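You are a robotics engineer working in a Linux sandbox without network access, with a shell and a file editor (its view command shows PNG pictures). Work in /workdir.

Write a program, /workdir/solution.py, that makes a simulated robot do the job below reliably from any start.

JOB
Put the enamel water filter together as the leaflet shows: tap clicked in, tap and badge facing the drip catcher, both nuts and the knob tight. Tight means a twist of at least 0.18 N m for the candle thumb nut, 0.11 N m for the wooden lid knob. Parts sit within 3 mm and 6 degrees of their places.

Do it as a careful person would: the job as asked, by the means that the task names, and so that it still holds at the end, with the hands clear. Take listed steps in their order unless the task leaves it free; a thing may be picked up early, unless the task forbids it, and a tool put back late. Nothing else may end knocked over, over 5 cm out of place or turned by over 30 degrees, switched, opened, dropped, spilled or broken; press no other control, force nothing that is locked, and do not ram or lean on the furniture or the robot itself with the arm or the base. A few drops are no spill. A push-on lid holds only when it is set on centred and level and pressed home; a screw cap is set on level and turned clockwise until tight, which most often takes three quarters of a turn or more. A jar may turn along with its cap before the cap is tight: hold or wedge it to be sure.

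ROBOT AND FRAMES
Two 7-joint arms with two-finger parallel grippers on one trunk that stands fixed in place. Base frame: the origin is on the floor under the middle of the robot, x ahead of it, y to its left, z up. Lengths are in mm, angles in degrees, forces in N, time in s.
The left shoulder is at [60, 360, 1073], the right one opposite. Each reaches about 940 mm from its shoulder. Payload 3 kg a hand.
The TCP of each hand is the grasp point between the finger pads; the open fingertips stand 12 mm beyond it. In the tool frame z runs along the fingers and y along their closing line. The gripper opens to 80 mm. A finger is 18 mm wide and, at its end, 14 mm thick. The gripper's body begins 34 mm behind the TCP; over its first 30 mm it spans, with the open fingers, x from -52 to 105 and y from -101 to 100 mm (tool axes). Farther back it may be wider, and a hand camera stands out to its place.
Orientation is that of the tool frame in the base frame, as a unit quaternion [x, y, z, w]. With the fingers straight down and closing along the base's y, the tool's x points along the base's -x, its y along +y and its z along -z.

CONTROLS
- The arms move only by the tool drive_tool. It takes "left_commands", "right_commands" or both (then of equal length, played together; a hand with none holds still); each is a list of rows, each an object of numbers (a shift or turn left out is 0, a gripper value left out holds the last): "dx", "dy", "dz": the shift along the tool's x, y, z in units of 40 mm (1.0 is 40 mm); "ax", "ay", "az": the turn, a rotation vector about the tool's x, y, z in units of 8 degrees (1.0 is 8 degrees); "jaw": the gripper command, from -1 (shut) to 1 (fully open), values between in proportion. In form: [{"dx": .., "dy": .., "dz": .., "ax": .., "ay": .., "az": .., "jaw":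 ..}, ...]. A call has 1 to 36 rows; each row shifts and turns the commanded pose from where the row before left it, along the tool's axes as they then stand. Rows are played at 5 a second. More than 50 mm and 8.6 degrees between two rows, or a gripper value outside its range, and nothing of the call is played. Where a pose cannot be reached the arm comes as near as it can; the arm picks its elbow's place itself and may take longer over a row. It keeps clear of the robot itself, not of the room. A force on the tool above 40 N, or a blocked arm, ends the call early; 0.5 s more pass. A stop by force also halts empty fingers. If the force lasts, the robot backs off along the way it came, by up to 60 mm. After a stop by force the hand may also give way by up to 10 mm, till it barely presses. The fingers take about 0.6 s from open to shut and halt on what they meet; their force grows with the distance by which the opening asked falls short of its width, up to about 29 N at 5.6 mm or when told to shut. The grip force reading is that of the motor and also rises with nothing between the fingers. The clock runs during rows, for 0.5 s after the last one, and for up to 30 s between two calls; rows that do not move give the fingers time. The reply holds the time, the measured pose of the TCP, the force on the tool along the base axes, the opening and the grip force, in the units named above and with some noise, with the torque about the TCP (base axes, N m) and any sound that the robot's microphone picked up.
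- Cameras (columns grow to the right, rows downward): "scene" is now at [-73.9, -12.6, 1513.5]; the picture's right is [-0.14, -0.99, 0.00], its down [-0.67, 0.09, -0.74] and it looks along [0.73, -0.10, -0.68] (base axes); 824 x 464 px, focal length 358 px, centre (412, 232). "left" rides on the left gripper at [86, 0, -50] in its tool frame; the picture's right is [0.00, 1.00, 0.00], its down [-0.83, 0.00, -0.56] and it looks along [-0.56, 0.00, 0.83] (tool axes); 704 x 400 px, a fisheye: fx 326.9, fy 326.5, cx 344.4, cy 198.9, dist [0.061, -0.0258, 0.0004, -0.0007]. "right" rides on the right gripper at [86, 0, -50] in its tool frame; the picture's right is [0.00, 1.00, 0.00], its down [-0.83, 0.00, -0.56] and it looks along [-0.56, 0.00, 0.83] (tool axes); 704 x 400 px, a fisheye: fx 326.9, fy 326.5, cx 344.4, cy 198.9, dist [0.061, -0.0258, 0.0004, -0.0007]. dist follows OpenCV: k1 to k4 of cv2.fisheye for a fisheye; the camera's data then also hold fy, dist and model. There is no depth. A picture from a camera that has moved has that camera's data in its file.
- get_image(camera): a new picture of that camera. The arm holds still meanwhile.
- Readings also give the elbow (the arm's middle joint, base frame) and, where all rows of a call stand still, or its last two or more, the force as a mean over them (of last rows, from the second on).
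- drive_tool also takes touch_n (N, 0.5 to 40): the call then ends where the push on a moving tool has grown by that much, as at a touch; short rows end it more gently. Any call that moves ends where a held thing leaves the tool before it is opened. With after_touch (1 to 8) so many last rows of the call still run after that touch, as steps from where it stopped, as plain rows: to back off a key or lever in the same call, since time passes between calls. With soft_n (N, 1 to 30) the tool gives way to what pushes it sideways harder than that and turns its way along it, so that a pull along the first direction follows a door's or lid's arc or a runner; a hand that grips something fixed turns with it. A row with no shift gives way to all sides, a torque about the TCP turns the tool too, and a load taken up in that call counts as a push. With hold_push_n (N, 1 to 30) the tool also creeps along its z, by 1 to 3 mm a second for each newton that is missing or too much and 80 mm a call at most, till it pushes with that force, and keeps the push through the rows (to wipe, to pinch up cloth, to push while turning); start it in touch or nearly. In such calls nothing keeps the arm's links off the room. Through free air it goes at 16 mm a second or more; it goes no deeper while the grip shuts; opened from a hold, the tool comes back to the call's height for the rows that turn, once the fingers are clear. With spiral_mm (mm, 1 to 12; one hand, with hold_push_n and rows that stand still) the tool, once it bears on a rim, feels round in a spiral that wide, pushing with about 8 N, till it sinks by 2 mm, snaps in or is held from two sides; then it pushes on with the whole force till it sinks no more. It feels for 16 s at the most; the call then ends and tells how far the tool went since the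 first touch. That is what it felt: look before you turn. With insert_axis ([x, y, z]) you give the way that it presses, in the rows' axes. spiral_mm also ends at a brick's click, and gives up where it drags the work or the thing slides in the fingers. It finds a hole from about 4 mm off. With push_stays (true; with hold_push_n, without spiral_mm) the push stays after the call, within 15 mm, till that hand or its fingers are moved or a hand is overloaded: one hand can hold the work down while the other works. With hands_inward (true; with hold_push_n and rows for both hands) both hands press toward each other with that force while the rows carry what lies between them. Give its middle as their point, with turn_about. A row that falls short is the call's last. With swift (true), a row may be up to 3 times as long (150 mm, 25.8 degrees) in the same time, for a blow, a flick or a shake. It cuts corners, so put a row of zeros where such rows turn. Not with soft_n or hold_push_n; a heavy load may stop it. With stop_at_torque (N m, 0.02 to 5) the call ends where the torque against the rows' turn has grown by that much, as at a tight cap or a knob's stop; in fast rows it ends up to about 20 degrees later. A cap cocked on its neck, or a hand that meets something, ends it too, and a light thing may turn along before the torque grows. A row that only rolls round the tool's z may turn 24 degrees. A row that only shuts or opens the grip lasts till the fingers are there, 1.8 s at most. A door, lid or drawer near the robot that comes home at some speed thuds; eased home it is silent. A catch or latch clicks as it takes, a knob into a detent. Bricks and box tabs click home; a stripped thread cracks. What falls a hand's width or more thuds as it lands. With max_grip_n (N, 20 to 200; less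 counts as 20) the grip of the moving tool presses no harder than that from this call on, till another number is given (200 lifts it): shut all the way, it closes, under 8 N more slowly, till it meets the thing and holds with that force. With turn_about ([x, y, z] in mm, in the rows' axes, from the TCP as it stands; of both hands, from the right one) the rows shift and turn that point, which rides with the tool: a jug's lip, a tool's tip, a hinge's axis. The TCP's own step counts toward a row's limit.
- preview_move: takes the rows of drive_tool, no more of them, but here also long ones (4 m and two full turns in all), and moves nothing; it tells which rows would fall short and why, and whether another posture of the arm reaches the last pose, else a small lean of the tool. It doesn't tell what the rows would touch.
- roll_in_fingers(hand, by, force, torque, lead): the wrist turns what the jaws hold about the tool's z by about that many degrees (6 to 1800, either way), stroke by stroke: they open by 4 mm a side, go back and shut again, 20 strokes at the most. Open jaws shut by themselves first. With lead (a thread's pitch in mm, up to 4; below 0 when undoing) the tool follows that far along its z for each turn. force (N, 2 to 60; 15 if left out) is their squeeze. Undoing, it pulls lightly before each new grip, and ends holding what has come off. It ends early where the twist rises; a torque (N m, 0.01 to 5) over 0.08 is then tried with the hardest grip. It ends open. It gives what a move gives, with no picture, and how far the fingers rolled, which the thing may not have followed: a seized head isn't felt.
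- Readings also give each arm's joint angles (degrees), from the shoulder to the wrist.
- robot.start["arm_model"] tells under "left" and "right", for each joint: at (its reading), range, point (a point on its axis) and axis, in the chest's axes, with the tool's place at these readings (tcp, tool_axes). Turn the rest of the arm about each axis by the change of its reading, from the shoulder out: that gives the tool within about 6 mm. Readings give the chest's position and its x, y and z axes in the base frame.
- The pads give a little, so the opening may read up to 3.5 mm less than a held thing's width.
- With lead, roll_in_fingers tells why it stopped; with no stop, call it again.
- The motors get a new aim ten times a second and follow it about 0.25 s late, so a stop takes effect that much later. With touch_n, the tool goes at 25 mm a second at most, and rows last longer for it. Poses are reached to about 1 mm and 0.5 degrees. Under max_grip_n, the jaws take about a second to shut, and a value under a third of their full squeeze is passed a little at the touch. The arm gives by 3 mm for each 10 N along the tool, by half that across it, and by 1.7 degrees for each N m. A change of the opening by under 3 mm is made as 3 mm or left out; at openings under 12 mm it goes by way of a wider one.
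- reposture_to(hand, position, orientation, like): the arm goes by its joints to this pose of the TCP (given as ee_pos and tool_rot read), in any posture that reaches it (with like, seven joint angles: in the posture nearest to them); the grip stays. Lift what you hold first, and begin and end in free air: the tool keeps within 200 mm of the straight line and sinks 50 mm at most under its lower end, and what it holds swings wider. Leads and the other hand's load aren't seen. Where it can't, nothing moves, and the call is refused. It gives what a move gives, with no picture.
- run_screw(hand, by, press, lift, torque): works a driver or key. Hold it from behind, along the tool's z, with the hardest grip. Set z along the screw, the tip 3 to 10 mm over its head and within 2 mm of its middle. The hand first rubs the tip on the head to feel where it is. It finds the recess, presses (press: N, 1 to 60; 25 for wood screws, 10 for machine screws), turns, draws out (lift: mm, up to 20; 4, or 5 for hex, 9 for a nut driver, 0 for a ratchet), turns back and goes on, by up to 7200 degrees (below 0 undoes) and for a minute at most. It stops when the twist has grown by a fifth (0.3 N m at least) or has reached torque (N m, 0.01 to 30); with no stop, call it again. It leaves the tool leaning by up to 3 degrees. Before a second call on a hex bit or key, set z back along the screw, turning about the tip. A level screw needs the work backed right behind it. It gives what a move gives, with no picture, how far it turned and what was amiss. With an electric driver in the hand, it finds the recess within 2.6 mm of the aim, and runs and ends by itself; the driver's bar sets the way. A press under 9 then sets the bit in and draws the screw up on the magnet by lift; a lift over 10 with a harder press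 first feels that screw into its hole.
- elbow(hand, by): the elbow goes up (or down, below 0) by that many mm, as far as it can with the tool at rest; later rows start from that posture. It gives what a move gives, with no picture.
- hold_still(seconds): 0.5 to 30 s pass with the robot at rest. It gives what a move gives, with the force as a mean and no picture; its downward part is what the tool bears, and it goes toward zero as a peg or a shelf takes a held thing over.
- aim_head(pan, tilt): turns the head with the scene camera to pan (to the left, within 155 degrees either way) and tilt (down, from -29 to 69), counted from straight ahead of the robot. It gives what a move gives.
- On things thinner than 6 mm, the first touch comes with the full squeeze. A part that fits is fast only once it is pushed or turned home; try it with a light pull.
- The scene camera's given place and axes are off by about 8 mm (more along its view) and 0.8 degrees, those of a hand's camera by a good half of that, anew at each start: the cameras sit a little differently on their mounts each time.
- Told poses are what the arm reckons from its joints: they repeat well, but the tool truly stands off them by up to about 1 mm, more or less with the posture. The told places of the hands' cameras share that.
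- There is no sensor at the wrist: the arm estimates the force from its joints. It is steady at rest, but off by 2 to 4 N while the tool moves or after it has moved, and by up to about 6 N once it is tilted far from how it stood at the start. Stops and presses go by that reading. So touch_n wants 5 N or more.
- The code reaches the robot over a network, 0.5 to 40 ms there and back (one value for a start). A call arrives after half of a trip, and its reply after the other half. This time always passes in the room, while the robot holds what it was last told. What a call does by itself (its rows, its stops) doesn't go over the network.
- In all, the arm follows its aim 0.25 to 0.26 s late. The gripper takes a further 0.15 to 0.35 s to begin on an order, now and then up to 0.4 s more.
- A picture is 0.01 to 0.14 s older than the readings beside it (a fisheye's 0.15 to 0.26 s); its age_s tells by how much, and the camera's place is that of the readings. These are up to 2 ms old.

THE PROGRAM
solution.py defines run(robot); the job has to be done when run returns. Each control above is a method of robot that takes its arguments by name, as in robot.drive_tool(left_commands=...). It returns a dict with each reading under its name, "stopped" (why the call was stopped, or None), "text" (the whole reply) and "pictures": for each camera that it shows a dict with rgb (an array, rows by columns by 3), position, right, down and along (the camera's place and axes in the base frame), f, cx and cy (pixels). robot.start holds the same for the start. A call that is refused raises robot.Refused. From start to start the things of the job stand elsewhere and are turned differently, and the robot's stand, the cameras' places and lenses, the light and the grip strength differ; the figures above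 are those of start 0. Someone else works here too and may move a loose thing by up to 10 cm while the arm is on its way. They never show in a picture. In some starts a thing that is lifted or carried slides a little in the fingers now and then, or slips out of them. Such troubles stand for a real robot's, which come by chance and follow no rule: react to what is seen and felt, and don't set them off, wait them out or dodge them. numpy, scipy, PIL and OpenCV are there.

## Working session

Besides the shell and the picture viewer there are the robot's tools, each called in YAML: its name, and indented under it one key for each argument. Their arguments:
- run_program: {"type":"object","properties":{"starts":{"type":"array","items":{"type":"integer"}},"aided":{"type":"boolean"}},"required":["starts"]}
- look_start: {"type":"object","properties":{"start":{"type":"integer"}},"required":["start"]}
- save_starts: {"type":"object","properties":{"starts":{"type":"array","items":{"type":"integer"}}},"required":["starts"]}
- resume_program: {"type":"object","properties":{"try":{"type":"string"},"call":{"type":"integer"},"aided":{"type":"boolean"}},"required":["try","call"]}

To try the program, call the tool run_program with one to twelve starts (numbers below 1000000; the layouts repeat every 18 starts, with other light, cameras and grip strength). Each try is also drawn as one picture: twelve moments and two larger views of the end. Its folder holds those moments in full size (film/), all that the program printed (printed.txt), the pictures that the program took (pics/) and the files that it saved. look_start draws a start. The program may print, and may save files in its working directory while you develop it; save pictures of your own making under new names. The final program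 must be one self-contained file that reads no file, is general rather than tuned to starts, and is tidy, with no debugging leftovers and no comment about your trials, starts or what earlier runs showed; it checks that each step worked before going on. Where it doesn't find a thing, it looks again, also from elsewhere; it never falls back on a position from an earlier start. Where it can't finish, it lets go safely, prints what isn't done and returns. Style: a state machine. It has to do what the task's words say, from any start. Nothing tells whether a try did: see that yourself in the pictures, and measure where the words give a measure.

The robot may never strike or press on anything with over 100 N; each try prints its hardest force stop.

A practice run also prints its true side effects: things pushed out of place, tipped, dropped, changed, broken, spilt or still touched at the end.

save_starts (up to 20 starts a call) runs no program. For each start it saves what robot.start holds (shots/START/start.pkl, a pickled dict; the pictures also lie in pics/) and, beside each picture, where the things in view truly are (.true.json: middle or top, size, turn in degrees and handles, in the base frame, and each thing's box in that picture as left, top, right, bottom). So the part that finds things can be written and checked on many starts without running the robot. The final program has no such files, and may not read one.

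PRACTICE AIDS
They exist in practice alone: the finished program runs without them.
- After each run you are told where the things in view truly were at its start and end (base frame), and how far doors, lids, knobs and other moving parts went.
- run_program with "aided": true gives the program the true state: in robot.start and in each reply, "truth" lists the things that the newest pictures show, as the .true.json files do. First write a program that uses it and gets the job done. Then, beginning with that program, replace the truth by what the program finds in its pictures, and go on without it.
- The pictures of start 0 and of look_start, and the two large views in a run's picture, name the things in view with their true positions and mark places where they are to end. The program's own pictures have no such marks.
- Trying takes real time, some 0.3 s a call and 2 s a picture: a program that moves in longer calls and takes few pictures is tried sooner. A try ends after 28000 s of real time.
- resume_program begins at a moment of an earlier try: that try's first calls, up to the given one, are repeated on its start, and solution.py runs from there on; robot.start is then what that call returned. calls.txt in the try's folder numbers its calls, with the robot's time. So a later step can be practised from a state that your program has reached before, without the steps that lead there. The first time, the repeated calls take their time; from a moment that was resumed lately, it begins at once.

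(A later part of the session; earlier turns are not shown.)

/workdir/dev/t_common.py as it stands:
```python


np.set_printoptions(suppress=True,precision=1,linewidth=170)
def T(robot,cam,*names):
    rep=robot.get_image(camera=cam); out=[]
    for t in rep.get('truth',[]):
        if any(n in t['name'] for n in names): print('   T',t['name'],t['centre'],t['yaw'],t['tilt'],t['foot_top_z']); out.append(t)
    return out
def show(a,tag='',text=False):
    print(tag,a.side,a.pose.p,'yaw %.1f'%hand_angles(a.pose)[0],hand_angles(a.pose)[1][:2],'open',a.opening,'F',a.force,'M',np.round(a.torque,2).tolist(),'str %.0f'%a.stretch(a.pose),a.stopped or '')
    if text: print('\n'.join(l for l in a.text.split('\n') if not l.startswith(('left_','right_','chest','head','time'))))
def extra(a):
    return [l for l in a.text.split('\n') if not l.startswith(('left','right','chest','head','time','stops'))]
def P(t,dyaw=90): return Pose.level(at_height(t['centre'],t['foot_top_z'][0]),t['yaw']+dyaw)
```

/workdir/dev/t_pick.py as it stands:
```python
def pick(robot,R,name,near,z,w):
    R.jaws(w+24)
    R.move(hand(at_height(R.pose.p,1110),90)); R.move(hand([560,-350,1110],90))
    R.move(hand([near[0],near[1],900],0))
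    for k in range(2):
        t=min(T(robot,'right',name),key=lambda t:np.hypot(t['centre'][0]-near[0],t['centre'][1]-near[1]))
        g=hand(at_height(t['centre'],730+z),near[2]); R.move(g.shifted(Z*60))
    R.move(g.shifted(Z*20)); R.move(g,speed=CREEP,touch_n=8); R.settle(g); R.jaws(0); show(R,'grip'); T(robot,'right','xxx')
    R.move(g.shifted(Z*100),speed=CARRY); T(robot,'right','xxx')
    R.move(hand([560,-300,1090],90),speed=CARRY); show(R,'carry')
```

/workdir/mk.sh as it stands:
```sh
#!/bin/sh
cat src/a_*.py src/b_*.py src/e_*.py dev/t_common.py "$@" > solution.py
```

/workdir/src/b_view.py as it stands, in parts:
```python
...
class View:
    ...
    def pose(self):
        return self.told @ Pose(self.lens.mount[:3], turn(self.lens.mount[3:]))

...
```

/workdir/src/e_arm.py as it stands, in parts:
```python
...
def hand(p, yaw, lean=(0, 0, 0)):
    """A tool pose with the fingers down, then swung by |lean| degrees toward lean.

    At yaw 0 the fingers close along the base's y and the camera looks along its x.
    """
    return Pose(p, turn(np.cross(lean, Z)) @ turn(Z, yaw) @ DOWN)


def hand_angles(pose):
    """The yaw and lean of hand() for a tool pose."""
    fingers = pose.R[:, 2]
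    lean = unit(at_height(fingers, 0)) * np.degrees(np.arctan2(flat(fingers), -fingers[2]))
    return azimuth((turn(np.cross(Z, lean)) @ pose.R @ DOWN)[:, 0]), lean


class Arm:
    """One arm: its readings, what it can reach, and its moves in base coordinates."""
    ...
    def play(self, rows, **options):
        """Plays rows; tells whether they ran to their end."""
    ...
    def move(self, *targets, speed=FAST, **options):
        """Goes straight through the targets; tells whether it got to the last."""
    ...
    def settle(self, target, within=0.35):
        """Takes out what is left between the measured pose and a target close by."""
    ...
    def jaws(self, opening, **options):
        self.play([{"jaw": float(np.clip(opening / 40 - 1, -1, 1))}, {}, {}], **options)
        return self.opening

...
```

```bash
cd /workdir; cat > dev/t10.py <<'E'
def st(robot,R,tag=''):
    t=[t for t in robot.get_image(camera='right')['truth'] if ('chamber' in t['name'] or 'nut' in t['name'] or 'tank' in t['name']) and t['centre'][2]>800]
    y=[x['yaw'] for x in t]
    print(tag,'yaw %.0f'%hand_angles(R.pose)[0],R.pose.p,R.opening,R.force,'Mz',R.torque[2],y,'rel',(y[-1]-y[-2])%360,[e[:60] for e in extra(R)])
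    return t
def run(robot):
    L,R=Arm(robot,'left'),Arm(robot,'right')
    g=hand([716.6,-3.6,1016.5],200)
    R.move(g); R.settle(R.aim)
    for th in (0.05,0.08,0.12,0.16,0.2):
      for az in (0.5,2):
        R.play([{'az':az}]*int(8/az)+[{}],stop_at_torque=th); print('air',th,az,'%.0f'%hand_angles(R.pose)[0],R.torque[2],bool(R.stopped)); R.move(g)
    R.settle(g); R.jaws(0); print(st(robot,R)[-1])
    R.play([{'az':2.0,'dz':0.0014}]*13+[{}]); st(robot,R)
    for th in (0.15,0.2,0.25,0.3,0.35,0.4,0.5):
        R.play([{'az':0.5}]*10+[{}],stop_at_torque=th,hold_push_n=8); st(robot,R,th)
        R.jaws(38); R.aim=R.pose; R.move(hand([716.6,-3.6,1016.5],0)); R.jaws(0)
E
./mk.sh dev/t_pick.py dev/t10.py
```

```text
(no output)
```

resume_program:
  try: "runs/020_start3"
  call: 277
  aided: true

```text
start 3: the program ran to its end; ended at 602 s after 68 calls; force stops 0; side effects: wf nut1 is still touched; picture: runs/023_start3/film.png
truly, at the start (base frame, mm): oak filter stand middle [749.0, -21.0, 767.0], turned -86.0 degrees; drip catcher middle [644.0, 161.0, 741.0], turned -108.0 degrees; enamel tank middle [867.0, 218.0, 790.0], turned -79.0 degrees; enamel top chamber middle [886.0, -240.0, 790.0], turned -1.0 degrees; candle seal middle [680.0, -347.0, 735.0], turned 58.0 degrees; filter candle middle [733.0, -210.0, 766.0], turned -129.0 degrees; candle seal middle [753.0, -481.0, 735.0], turned 164.0 degrees; filter candle middle [592.0, -249.0, 766.0], turned 36.0 degrees; enamel lid middle [799.0, 433.0, 755.0], turned 178.0 degrees; push-in tap middle [682.0, 292.0, 772.0], turned -95.0 degrees; candle thumb nut middle [619.0, -171.0, 737.0], turned -117.0 degrees; candle thumb nut middle [626.0, -448.0, 737.0], turned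 77.0 degrees; wooden lid knob middle [755.0, -311.0, 741.0], turned 12.0 degrees; tap rest middle [674.0, 293.0, 742.0], turned -95.0 degrees
truly, at the end (base frame, mm): oak filter stand middle [674.0, -45.0, 767.0], turned -88.0 degrees; drip catcher middle [712.0, 225.0, 741.0], turned -104.0 degrees; enamel tank middle [715.0, -44.0, 856.0], turned -90.0 degrees; enamel top chamber middle [715.0, -43.0, 966.0], turned -95.0 degrees; filter candle middle [733.0, -210.0, 766.0], turned -129.0 degrees; candle seal middle [753.0, -481.0, 735.0], turned 164.0 degrees; filter candle middle [718.0, -2.0, 966.0], turned 118.0 degrees; enamel lid middle [799.0, 433.0, 755.0], turned 178.0 degrees; push-in tap middle [597.0, -44.0, 837.0], turned -90.0 degrees; candle thumb nut middle [619.0, -171.0, 737.0], turned -117.0 degrees; candle thumb nut middle [718.0, -4.0, 1009.0], turned 136.0 degrees; wooden lid knob middle [755.0, -311.0, 741.0], turned 12.0 degrees; tap rest middle [674.0, 293.0, 742.0], turned -95.0 degrees
air 0.05 0.5 136 0.06 False
air 0.05 2 72 0.09 False
air 0.08 0.5 101 0.15 True
air 0.08 2 136 0.11 False
air 0.12 0.5 72 0.04 False
air 0.12 2 72 0.13 False
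air 0.16 0.5 125 0.14 True
air 0.16 2 160 0.13 True
air 0.2 0.5 136 0.0 False
air 0.2 2 72 -0.01 False
 yaw -160 [ 716.1   -4.4 1016.8] 29.0 [ 0.1 -1.4 -0.8] Mz 0.14 [-89.0, -89.0, 32.0] rel 121.0 []
{'name': 'candle thumb nut', 'centre': [717.0, -4.0, 1010.0], 'size': [30.0, 29.0, 14.0], 'yaw': 32.0, 'tilt': 0, 'foot_top_z': [1003.0, 1017.0]}
 yaw -8 [ 716.6   -4.5 1016.3] 29.0 [ 0.3 -1.3  2.9] Mz 0.04 [-89.0, -89.0, -176.0] rel 273.0 []
0.15 yaw -21 [ 716.5   -4.7 1016.2] 29.0 [-0.8  0.   0.7] Mz 0.01 [-89.0, -89.0, 171.0] rel 260.0 ['stopped in row 5 (right hand): the torque grew by the amount']
0.2 yaw -15 [ 717.7   -3.7 1016.3] 28.1 [ 1.5  0.4 -0.6] Mz 0.01 [-89.0, -89.0, 163.0] rel 252.0 ['stopped in row 5 (right hand): the torque grew by the amount']
0.25 yaw -20 [ 718.3   -4.3 1016.2] 28.8 [-0.7 -0.7 -0.3] Mz 0.17 [-89.0, -89.0, 153.0] rel 242.0 ['stopped in row 6 (right hand): the torque grew by the amount']
0.3 yaw -5 [ 717.4   -3.5 1016.3] 28.8 [-1.4 -0.4 -0.3] Mz 0.05 [-89.0, -92.0, 147.0] rel 239.0 ['stopped in row 3 (right hand): the torque grew by the amount']
0.35 yaw -4 [ 717.6   -3.6 1016.4] 28.1 [-0.8 -1.5  0.4] Mz 0.15 [-89.0, -93.0, 142.0] rel 235.0 ['stopped in row 3 (right hand): the torque grew by the amount']
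0.4 yaw -6 [ 718.3   -5.  1016.3] 28.1 [ 0.6 -2.5 -1.1] Mz 0.08 [-90.0, -94.0, 139.0] rel 233.0 ['stopped in row 3 (right hand): the torque grew by the amount']
0.5 yaw -9 [ 717.1   -4.7 1016.4] 28.1 [-1.9  0.1 -0.5] Mz -0.05 [-90.0, -95.0, 136.0] rel 231.0 ['stopped in row 4 (right hand): the torque grew by the amount']
```

```bash
cd /workdir; ls; ls src dev runs; cat mk.sh; cat src/a_geom.py src/b_view.py
```

```text
dev
lay.py
mk.sh
pics
runs
shots
solution.py
src
start0
dev:
ba.py
base.py
e1.py
e2.py
e3.py
e4.py
geo.py
lib.py
m1.pkl
m1.py
m2.py
meas.py
sheet.py
t1.py
t10.py
t2.py
t3.py
t4.py
t5.py
t6.py
t7.py
t8.py
t9.py
t_common.py
t_pick.py
zoom.py

runs:
002_start1
003_start1
004_start1
005_start1
006_start1
006_start8
007_start1
008_start3
009_start3
010_start3
011_start3
012_start3
013_start3
014_start3
015_start3
016_start3
017_start3
018_start3
019_start3
020_start3
021_start3
022_start3
023_start3

src:
a_geom.py
b_view.py
e_arm.py
#!/bin/sh
cat src/a_*.py src/b_*.py src/e_*.py dev/t_common.py "$@" > solution.py
"""Puts the enamel water filter together, in the order of its leaflet."""
import itertools

import cv2
import numpy as np
from scipy import ndimage
from scipy.spatial.transform import Rotation

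X, Y, Z = np.eye(3)


# ---------------------------------------------------------------- geometry

def unit(v):
    v = np.asarray(v, float)
    return v / np.maximum(np.linalg.norm(v, axis=-1, keepdims=True), 1e-12)


def dot(a, b):
    return np.sum(a * b, axis=-1)


def turn(axis, degrees=1.0):
    return Rotation.from_rotvec(np.asarray(axis, float) * degrees, degrees=True).as_matrix()


def wrap(degrees):
    return (degrees + 180.0) % 360.0 - 180.0


def heading(degrees):
    a = np.radians(degrees)
    return np.stack([np.cos(a), np.sin(a), np.zeros_like(a)], axis=-1)


def azimuth(v):
    return np.degrees(np.arctan2(v[1], v[0]))


def flat(v):
    """Length of v's horizontal part."""
    return float(np.hypot(v[0], v[1]))


def at_height(p, z):
    return np.array([p[0], p[1], z], float)


class Pose:
    """A rigid frame: place p and rotation R."""

    def __init__(self, p, R=None):
        self.p = np.array(p, float)
        self.R = np.eye(3) if R is None else np.array(R, float)

    @classmethod
    def level(cls, p, yaw=0.0):
        return cls(p, turn(Z, yaw))

    def __matmul__(self, other):
        return Pose(self(other.p), self.R @ other.R)

    def __call__(self, points):
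        return np.asarray(points, float) @ self.R.T + self.p

    def inverse(self):
        return Pose(-self.R.T @ self.p, self.R.T)

    def shifted(self, shift):
        return Pose(self.p + shift, self.R)

    def nudged(self, step):
        """Shifted by step[:3] and turned by step[3:] about its origin, in the outer axes."""
        return Pose(self.p + step[:3], turn(step[3:]) @ self.R)

    def angle_to(self, other):
        return np.degrees(Rotation.from_matrix(self.R.T @ other.R).magnitude())

    @property
    def yaw(self):
        return azimuth(self.R[:, 0])

    @property
    def tilt(self):
        return np.degrees(np.arccos(np.clip(self.R[2, 2], -1, 1)))


# ---------------------------------------------------------------- pictures

CAMERA_ON_TOOL = np.array([86.0, 0.0, -50.0])
DARK, LIGHT, RED, BLUE, TEAL, WOOD, PALE, ANY = range(8)
CHANNELS = np.array([[-.33, -.33, -.33], [.33, .33, .33], [1, -.5, -.5], [-.7, -.3, 1],
                     [-1, .6, .4], [1, 0, -1], [1, 0, 0], [0, 0, 0]], np.float32)


class Lens:
    """What has been learnt about one hand camera: its mount and its colour cast."""

    def __init__(self):
        self.mount = np.zeros(6)
        self.gains = np.ones(3, np.float32)


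class View:
    """One picture of a hand camera, with the tool's pose and opening at that moment."""

    def __init__(self, picture, lens, tool, opening):
        self.raw = np.asarray(picture["rgb"])
        self.lens, self.tool, self.opening = lens, tool, opening
        u, _, vt = np.linalg.svd(np.array([picture[k] for k in ("right", "down", "along")], float))
        self.told = Pose(picture["position"], (u @ vt).T)
        self.focal = np.array([picture["f"], picture.get("fy", picture["f"])], float)
        self.centre = np.array([picture["cx"], picture["cy"]], float)
        self.dist = np.array(picture["dist"], float)
        self.size = np.array(self.raw.shape[1::-1])

    @property
    def rgb(self):
        return self.raw.astype(np.float32) * self.lens.gains

    @property
    def pose(self):
        return self.told @ Pose(self.lens.mount[:3], turn(self.lens.mount[3:]))

    def _stretch(self, angle):
        k, a = self.dist, angle * angle
        return 1 + a * (k[0] + a * (k[1] + a * (k[2] + a * k[3])))

    def project(self, points):
        q = self.pose.inverse()(points)
        r = np.maximum(np.hypot(q[..., 0], q[..., 1]), 1e-9)
        angle = np.minimum(np.arctan2(r, q[..., 2]), 1.5)
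        return self.centre + self.focal * q[..., :2] * (angle * self._stretch(angle) / r)[..., None]

    def rays(self, pixels):
        xy = (np.asarray(pixels, float) - self.centre) / self.focal
        r = angle = np.linalg.norm(xy, axis=-1)
        for _ in range(8):
            angle = r / self._stretch(angle)
        local = np.concatenate([unit(xy) * np.sin(angle)[..., None], np.cos(angle)[..., None]], -1)
        return local @ self.pose.R.T

    def on_plane(self, pixels, z):
        rays, eye = self.rays(pixels), self.pose.p
        return eye + rays * ((z - eye[2]) / np.minimum(rays[..., 2], -1e-3))[..., None]

    def sample(self, image, pixels):
        grid = np.asarray(pixels, np.float32)
        rows = grid.reshape(-1, grid.shape[-2], 2)
        out = cv2.remap(image, rows, None, cv2.INTER_LINEAR, borderMode=cv2.BORDER_REPLICATE)
        return out.reshape(grid.shape[:-1] + image.shape[2:])

    def sees(self, points, screens=()):
        """Which points are in the picture, behind no finger and no upright cylinder of screens."""
        points = np.asarray(points, float)
        pixels, eye = self.project(points), self.pose.p
        seen = np.all((pixels > 3) & (pixels < self.size - 4), -1)
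        seen &= np.linalg.norm((pixels - self.centre) / self.focal, axis=-1) < 1.08
        to_tool = self.tool.inverse()
        start, span = to_tool(eye), (points - eye) @ self.tool.R
        span = np.where(np.abs(span) < 1e-9, 1e-9, span)
        half = self.opening / 2
        for side in (1, -1):
            for low, high in (([-10.5, half - 1.5, -9], [10.5, half + 17, 13.5]),
                              ([-13, half + 3, -36], [13, half + 30, -5])):
                ends = (np.array([low, high]) * [1, side, 1] - start) / span[..., None, :]
                enter, leave = ends.min(-2).max(-1), ends.max(-2).min(-1)
                seen &= ~((enter < leave) & (enter < 1) & (leave > 0))
        span = points - eye
        for foot, radius, height in screens:
            off = eye - foot
            a, b = dot(span[..., :2], span[..., :2]) + 1e-9, span[..., :2] @ off[:2]
            root = b * b - a * (off[:2] @ off[:2] - radius ** 2)
            near, far = ((-b + s * np.sqrt(np.maximum(root, 0))) / a for s in (-1, 1))
            slope = np.where(np.abs(span[..., 2]) < 1e-9, 1e-9, span[..., 2])
            low, high = -off[2] / slope, (height - off[2]) / slope
            enter = np.maximum(near, np.minimum(low, high))
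            leave = np.minimum(far, np.maximum(low, high))
            seen &= ~((root > 0) & (enter < leave) & (enter < 0.99) & (leave > 0))
        return seen


# ---------------------------------------------------------------- edge models

class Shape:
    """The edges of a part in its own frame.

    An outline lies between two faces and counts where just one of them shows. A mark
    lies on one face. The named colour channel is higher inside the edge than outside.
    """

    def __init__(self):
        self.rows = np.zeros((0, 15))

    def _add(self, points, tangents, first, second, fillet, channel, outline):
        vectors = np.broadcast_arrays(points, unit(tangents), first, second)
        numbers = np.tile([fillet, channel, outline], (len(points), 1))
        self.rows = np.vstack([self.rows, np.hstack(vectors + (numbers,))])
        return self

    @staticmethod
    def _circle(radius, z, count):
        out = heading(np.arange(count) * 360.0 / count)
        return out * radius + Z * z, np.cross(Z, out), out

    def rim(self, radius, z, up, channel, fillet=0.0, count=48):
        """Outline of a cylinder's upper (up=1) or lower (up=-1) end."""
        points, tangents, out = self._circle(radius - fillet, z - up * fillet, count)
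        return self._add(points, tangents, up * Z, out, fillet, channel, True)

    def ring(self, radius, z, outward, channel, fillet=0.0, count=48):
        """A circle seen from above; its outside is outward (1) or inward (-1)."""
        points, tangents, out = self._circle(radius, z, count)
        return self._add(points, tangents, Z, outward * out, fillet, channel, False)

    def band(self, radius, z, outward, channel, count=48):
        """A circle on a cylinder's wall; its outside is above (1) or below (-1)."""
        points, tangents, out = self._circle(radius, z, count)
        return self._add(points, tangents, out, outward * Z, 0.0, channel, False)

    @staticmethod
    def _line(a, b, step):
        a, b = np.array(a, float), np.array(b, float)
        count = max(2, round(np.linalg.norm(b - a) / step))
        return a + np.outer((np.arange(count) + 0.5) / count, b - a), b - a

    def rod(self, a, b, radius, channel, step=3.0):
        """Both flanks of a round bar."""
        points, tangent = self._line(a, b, step)
        for side in (1, -1):
            self._add(points, side * tangent, 0 * Z, 0 * Z, radius, channel, False)
        return self

    def mark(self, a, b, face, outward, channel, step=3.0):
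        return self._add(*self._line(a, b, step), face, outward, 0.0, channel, False)

    def box(self, low, high, channel, fillet=0.0, step=4.0, skip=()):
        """Outline of a box, without the edges of the faces in skip, given as (axis, side)."""
        ends = np.array([np.add(low, fillet), np.subtract(high, fillet)])
        for along, sides in itertools.product(range(3), itertools.product((0, 1), repeat=2)):
            faces = list(zip([k for k in range(3) if k != along], sides))
            if any(face in skip for face in faces):
                continue
            a, b = ends.copy()
            for axis, side in faces:
                a[axis] = b[axis] = ends[side, axis]
            normals = [np.eye(3)[axis] * (2 * side - 1) for axis, side in faces]
            self._add(*self._line(a, b, step), *normals, fillet, channel, True)
        return self

    def join(self, other, pose=Pose([0, 0, 0])):
        rows = other.rows.copy()
        rows[:, :12] = (rows[:, :12].reshape(-1, 3) @ pose.R.T).reshape(-1, 12)
        rows[:, :3] += pose.p
        self.rows = np.vstack([self.rows, rows])
        return self

    def contour(self, eye):
        """Points, outward normals and channels of the edges as seen from eye (own frame)."""
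        points, tangents, first, second = (self.rows[:, k:k + 3] for k in (0, 3, 6, 9))
        fillet, channel, outline = self.rows[:, 12], self.rows[:, 13], self.rows[:, 14] > 0
        sight = unit(eye - points)
        a, b = dot(first, sight), dot(second, sight)
        shown = np.where(outline, a * b < 0, (a > 0.12) | ~first.any(1))
        normals = unit(np.cross(tangents, sight))
        hint = np.where(outline[:, None], first + second, second)
        normals *= np.where(dot(normals, hint) < 0, -1, 1)[:, None]
        across = np.cross(tangents, normals)
        lean = fillet / np.maximum(np.abs(dot(across, eye - points)), fillet + 1e-6)
        across *= np.sign(dot(across, sight))[:, None]
        touch = normals * np.sqrt(1 - lean ** 2)[:, None] + across * lean[:, None]
        points = points + touch * fillet[:, None]
        return points[shown], normals[shown], channel[shown].astype(int)


class Match:
    """The edges of a shape found in one view, each within reach pixels of its model point."""

    def __init__(self, shape, pose, view, reach, screens=()):
        points, normals, channel = shape.contour(pose.inverse()(view.pose.p))
        seen = view.sees(pose(points), screens)
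        points, normals, channel = points[seen], normals[seen], channel[seen]
        self.view, self.expected = view, len(points)
        self.points, self.pixels, self.normals = np.zeros((0, 3)), np.zeros((0, 2)), np.zeros((0, 2))
        if not self.expected:
            return
        pixels = view.project(pose(points))
        along = np.cross(normals @ pose.R.T, unit(pose(points) - view.pose.p))
        tangent = unit(view.project(pose(points) + 0.1 * along) - pixels)
        outward = tangent[:, ::-1] * [1, -1]
        outward *= np.sign(dot(outward, view.project(pose(points + 0.1 * normals)) - pixels))[:, None]
        steps = np.arange(-reach - 2.0, reach + 2.1, 0.5)
        line = pixels[:, None] + steps[None, :, None] * outward[:, None]
        rgb = view.rgb
        colours = np.mean([view.sample(rgb, line + s * tangent[:, None]) for s in (-1, 0, 1)], 0)
        fall = -2 * ndimage.gaussian_filter1d(colours, 1.4, axis=1, order=1, mode="nearest")
        strength = np.where((channel == ANY)[:, None], np.linalg.norm(fall, axis=2) / 1.7,
                            dot(fall, CHANNELS[channel][:, None]))
        score = strength * np.exp(-0.5 * (steps / (reach + 1.0)) ** 2)
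        peaks = (strength >= np.roll(strength, 1, 1)) & (strength >= np.roll(strength, -1, 1))
        score[~peaks | (np.abs(steps) > reach)] = 0
        best, each = np.clip(score.argmax(1), 1, len(steps) - 2), np.arange(len(points))
        before, peak, after = (strength[each, best + k] for k in (-1, 0, 1))
        offset = steps[best] + 0.25 * (before - after) / np.minimum(before - 2 * peak + after, -1e-6)
        found = (score.max(1) > 0) & (peak > 1.5 + 0.012 * colours.mean((1, 2)))
        self.points, self.normals = points[found], outward[found]
        self.pixels = (pixels + offset[:, None] * outward)[found]

    def errors(self, pose):
        return dot(self.view.project(pose(self.points)) - self.pixels, self.normals)

    def slopes(self, pose, about):
        """How the errors change as the shape is nudged: shifted, and turned about a point."""
        points = pose(self.points)
        pixels = self.view.project(points[:, None] + 0.01 * np.vstack([np.zeros(3), np.eye(3)]))
        shift = dot(pixels[:, 1:] - pixels[:, :1], self.normals[:, None]) / 0.01
        return np.hstack([shift, np.radians(np.cross(points - about, shift))])


class Fit:
    """A fitted pose; support is the share of the expected edge points that lie on an edge."""

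    def __init__(self, pose, matches):
        self.pose = pose
        self.expected = sum(m.expected for m in matches)
        self.hits = sum(int(np.sum(np.abs(m.errors(pose)) < 1.2)) for m in matches)
        self.support = self.hits / max(self.expected, 1)


def robust_step(slopes, errors, scale, values, spread):
    """One Gauss-Newton step that makes little of errors beyond scale."""
    weighted = slopes / (1 + (errors / scale) ** 2)[:, None]
    prior = 1 / np.asarray(spread, float) ** 2
    return -np.linalg.solve(weighted.T @ slopes + np.diag(prior), weighted.T @ errors + prior * values)


SLIDE = (50, 50, 0, 0, 0, 0)
SLIDE_TURN = (50, 50, 0, 0, 0, 50)


def fit(shape, pose, views, spread=SLIDE, reaches=(10, 5, 2.5, 2), screens=()):
    """Moves pose until the shape's edges lie on those of the views.

    spread tells how far each shift (mm) and turn (degrees) is likely to go; 0 holds it.
    """
    free, step, matches = np.flatnonzero(spread), np.zeros(6), []
    for reach in reaches:
        matches = [Match(shape, pose.nudged(step), view, reach, screens) for view in views]
        if sum(len(m.points) for m in matches) < 6:
            break
        for scale in (reach, reach / 2, reach / 4, reach / 4):
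            moved = pose.nudged(step)
            slopes = np.vstack([m.slopes(moved, moved.p) for m in matches])[:, free]
            errors = np.concatenate([m.errors(moved) for m in matches])
            step[free] += robust_step(slopes, errors, scale, step[free], np.array(spread)[free])
    return Fit(pose.nudged(step), matches)
```

```bash
cd /workdir; cat src/e_arm.py dev/t_common.py dev/t_pick.py dev/t10.py; cat dev/lib.py
```

```text
# ---------------------------------------------------------------- arms

DOWN = np.diag([-1.0, 1.0, -1.0])
SHOULDERS = {"left": np.array([60.0, 360.0, 1073.0]), "right": np.array([60.0, -360.0, 1073.0])}
MID_ROLL = {"left": -45.0, "right": 45.0}
FAST, CARRY, SLOW, CREEP = 230.0, 120.0, 50.0, 15.0


def hand(p, yaw, lean=(0, 0, 0)):
    """A tool pose with the fingers down, then swung by |lean| degrees toward lean.

    At yaw 0 the fingers close along the base's y and the camera looks along its x.
    """
    return Pose(p, turn(np.cross(lean, Z)) @ turn(Z, yaw) @ DOWN)


def hand_angles(pose):
    """The yaw and lean of hand() for a tool pose."""
    fingers = pose.R[:, 2]
    lean = unit(at_height(fingers, 0)) * np.degrees(np.arctan2(flat(fingers), -fingers[2]))
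    return azimuth((turn(np.cross(Z, lean)) @ pose.R @ DOWN)[:, 0]), lean


class Arm:
    """One arm: its readings, what it can reach, and its moves in base coordinates."""

    def __init__(self, robot, side):
        self.robot, self.side, self.shoulder = robot, side, SHOULDERS[side]
        self.lens = Lens()
        self.read(robot.start)
        self.aim = self.pose

    def read(self, reply):
        def value(name):
            return np.array(reply[f"{self.side}_{name}"], float)
        self.pose = Pose(value("ee_pos"), Rotation.from_quat(value("tool_rot")).as_matrix())
        self.opening, self.force, self.torque = float(value("opening")), value("ft_force"), value("ft_torque")
        self.stopped, self.text = reply["stopped"], reply["text"]
        return reply

    def bearing(self, point):
        return azimuth(point - self.shoulder)

    def roll(self, pose):
        """How far the wrist's last joint is from the middle of its range, in degrees."""
        return wrap(hand_angles(pose)[0] - self.bearing(pose.p) - MID_ROLL[self.side])

    def stretch(self, pose):
        """Distance from the shoulder to the wrist; the straight arm spans 719 mm."""
        fingers = pose.R[:, 2]
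        span = pose.p - 207 * fingers - self.shoulder
        along = span @ fingers
        return float(np.hypot(along, np.linalg.norm(span - along * fingers) - 88))

    def reaches(self, *poses):
        return all(290 < self.stretch(p) < 706 and abs(self.roll(p)) < 152 for p in poses)

    def between(self, start, end, shares):
        """Poses on the straight way from start to end that keep the wrist within its range."""
        (_, lean0), (_, lean1) = hand_angles(start), hand_angles(end)
        yaw0, yaw1 = (self.bearing(p.p) + MID_ROLL[self.side] + self.roll(p) for p in (start, end))
        return [hand(start.p + s * (end.p - start.p), yaw0 + s * (yaw1 - yaw0), lean0 + s * (lean1 - lean0))
                for s in shares]

    def rows(self, targets, speed):
        rows, last = [], self.aim
        for target in targets:
            way = [last] + self.between(last, target, np.arange(1, 5) / 4)
            swing = sum(a.angle_to(b) for a, b in zip(way, way[1:]))
            count = max(np.linalg.norm(target.p - last.p) / (speed / 5), swing / min(8.0, speed / 20), 1)
            count = int(np.ceil(count))
            for pose in self.between(last, target, np.arange(1, count + 1) / count):
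                step = last.inverse() @ pose
                values = np.r_[step.p / 40, Rotation.from_matrix(step.R).as_rotvec(degrees=True) / 8]
                rows.append(dict(zip(("dx", "dy", "dz", "ax", "ay", "az"), map(float, values))))
                last = pose
        return rows

    def play(self, rows, **options):
        """Plays rows; tells whether they ran to their end."""
        for k in range(0, len(rows), 36):
            self.read(self.robot.drive_tool(**{f"{self.side}_commands": rows[k:k + 36]}, **options))
            if self.stopped:
                self.aim = self.pose
                return False
        return True

    def move(self, *targets, speed=FAST, **options):
        """Goes straight through the targets; tells whether it got to the last."""
        if self.play(self.rows(targets, speed) + [{}], **options):
            self.aim = targets[-1]
            if np.linalg.norm(self.pose.p - self.aim.p) < 12 and self.pose.angle_to(self.aim) < 5:
                return True
            self.aim = self.pose
        return False

    def settle(self, target, within=0.35):
        """Takes out what is left between the measured pose and a target close by."""
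        for _ in range(4):
            miss = target.p - self.pose.p
            if np.linalg.norm(miss) < within and self.pose.angle_to(target) < 0.3:
                break
            self.aim = Pose(target.p - 0.7 * miss, self.pose.R)
            self.move(target, speed=SLOW)
        self.aim = target

    def jaws(self, opening, **options):
        self.play([{"jaw": float(np.clip(opening / 40 - 1, -1, 1))}, {}, {}], **options)
        return self.opening

    def look(self):
        reply = self.read(self.robot.get_image(camera=self.side))
        return View(reply["pictures"][self.side], self.lens, self.pose, self.opening)


np.set_printoptions(suppress=True,precision=1,linewidth=170)
def T(robot,cam,*names):
    rep=robot.get_image(camera=cam); out=[]
    for t in rep.get('truth',[]):
        if any(n in t['name'] for n in names): print('   T',t['name'],t['centre'],t['yaw'],t['tilt'],t['foot_top_z']); out.append(t)
    return out
def show(a,tag='',text=False):
    print(tag,a.side,a.pose.p,'yaw %.1f'%hand_angles(a.pose)[0],hand_angles(a.pose)[1][:2],'open',a.opening,'F',a.force,'M',np.round(a.torque,2).tolist(),'str %.0f'%a.stretch(a.pose),a.stopped or '')
    if text: print('\n'.join(l for l in a.text.split('\n') if not l.startswith(('left_','right_','chest','head','time'))))
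def extra(a):
    return [l for l in a.text.split('\n') if not l.startswith(('left','right','chest','head','time','stops'))]
def P(t,dyaw=90): return Pose.level(at_height(t['centre'],t['foot_top_z'][0]),t['yaw']+dyaw)
def pick(robot,R,name,near,z,w):
    R.jaws(w+24)
    R.move(hand(at_height(R.pose.p,1110),90)); R.move(hand([560,-350,1110],90))
    R.move(hand([near[0],near[1],900],0))
    for k in range(2):
        t=min(T(robot,'right',name),key=lambda t:np.hypot(t['centre'][0]-near[0],t['centre'][1]-near[1]))
        g=hand(at_height(t['centre'],730+z),near[2]); R.move(g.shifted(Z*60))
    R.move(g.shifted(Z*20)); R.move(g,speed=CREEP,touch_n=8); R.settle(g); R.jaws(0); show(R,'grip'); T(robot,'right','xxx')
    R.move(g.shifted(Z*100),speed=CARRY); T(robot,'right','xxx')
    R.move(hand([560,-300,1090],90),speed=CARRY); show(R,'carry')
def st(robot,R,tag=''):
    t=[t for t in robot.get_image(camera='right')['truth'] if ('chamber' in t['name'] or 'nut' in t['name'] or 'tank' in t['name']) and t['centre'][2]>800]
    y=[x['yaw'] for x in t]
    print(tag,'yaw %.0f'%hand_angles(R.pose)[0],R.pose.p,R.opening,R.force,'Mz',R.torque[2],y,'rel',(y[-1]-y[-2])%360,[e[:60] for e in extra(R)])
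    return t
def run(robot):
    L,R=Arm(robot,'left'),Arm(robot,'right')
    g=hand([716.6,-3.6,1016.5],200)
    R.move(g); R.settle(R.aim)
    for th in (0.05,0.08,0.12,0.16,0.2):
      for az in (0.5,2):
        R.play([{'az':az}]*int(8/az)+[{}],stop_at_torque=th); print('air',th,az,'%.0f'%hand_angles(R.pose)[0],R.torque[2],bool(R.stopped)); R.move(g)
    R.settle(g); R.jaws(0); print(st(robot,R)[-1])
    R.play([{'az':2.0,'dz':0.0014}]*13+[{}]); st(robot,R)
    for th in (0.15,0.2,0.25,0.3,0.35,0.4,0.5):
        R.play([{'az':0.5}]*10+[{}],stop_at_torque=th,hold_push_n=8); st(robot,R,th)
        R.jaws(38); R.aim=R.pose; R.move(hand([716.6,-3.6,1016.5],0)); R.jaws(0)
import glob,json,os,sys,pickle
for f in sorted(glob.glob('/workdir/src/[a-d]_*.py')): exec(compile(open(f).read(),f,'exec'))
from PIL import Image
CAMR=np.array([[0,1,0],[-0.8274,0,-0.5616],[-0.5616,0,0.8274]]).T
def loadview(p,lens,opening=80):
    c=json.load(open(p.replace('.png','.json'))); c['rgb']=np.array(Image.open(p).convert('RGB'))
    v=View(c,lens,None,opening); R=v.told.R@CAMR.T
    v.tool=Pose(v.told.p-R@CAMERA_ON_TOOL,R); v.name=p
    return v
def draw(v,items,sc=3,crop=True,pad=25,screens=()):
    im=cv2.resize(v.raw,None,fx=sc,fy=sc,interpolation=cv2.INTER_CUBIC); allp=[]
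    for shape,pose in items:
        pts,_,_=shape.contour(pose.inverse()(v.pose.p)); pts=pose(pts); pts=pts[v.sees(pts,screens)]
        if not len(pts): continue
        px=v.project(pts); allp.append(px)
        for p in px: cv2.circle(im,tuple(np.round(((p+.5)*sc-.5)*16).astype(int)),18,(255,255,0),-1,cv2.LINE_AA,4)
    if crop and allp:
        a=np.vstack(allp); lo=np.maximum(a.min(0)-pad,0).astype(int)*sc; hi=(a.max(0)+pad).astype(int)*sc
        im=im[lo[1]:hi[1],lo[0]:hi[0]]
    return im[::-1,::-1]
def sheet(ims,out='/workdir/pics/o.png',W=2000):
    x=y=h=0;pos=[]
    for c in ims:
        if x+c.shape[1]>W and x: x=0;y+=h+4;h=0
        pos.append((x,y));x+=c.shape[1]+4;h=max(h,c.shape[0])
    S=np.zeros((y+h,max(p[0]+c.shape[1] for p,c in zip(pos,ims)),3),np.uint8)
    for p,c in zip(pos,ims):S[p[1]:p[1]+c.shape[0],p[0]:p[0]+c.shape[1]]=c
    Image.fromarray(S).save(out)
np.set_printoptions(suppress=True,precision=2,linewidth=170)
```

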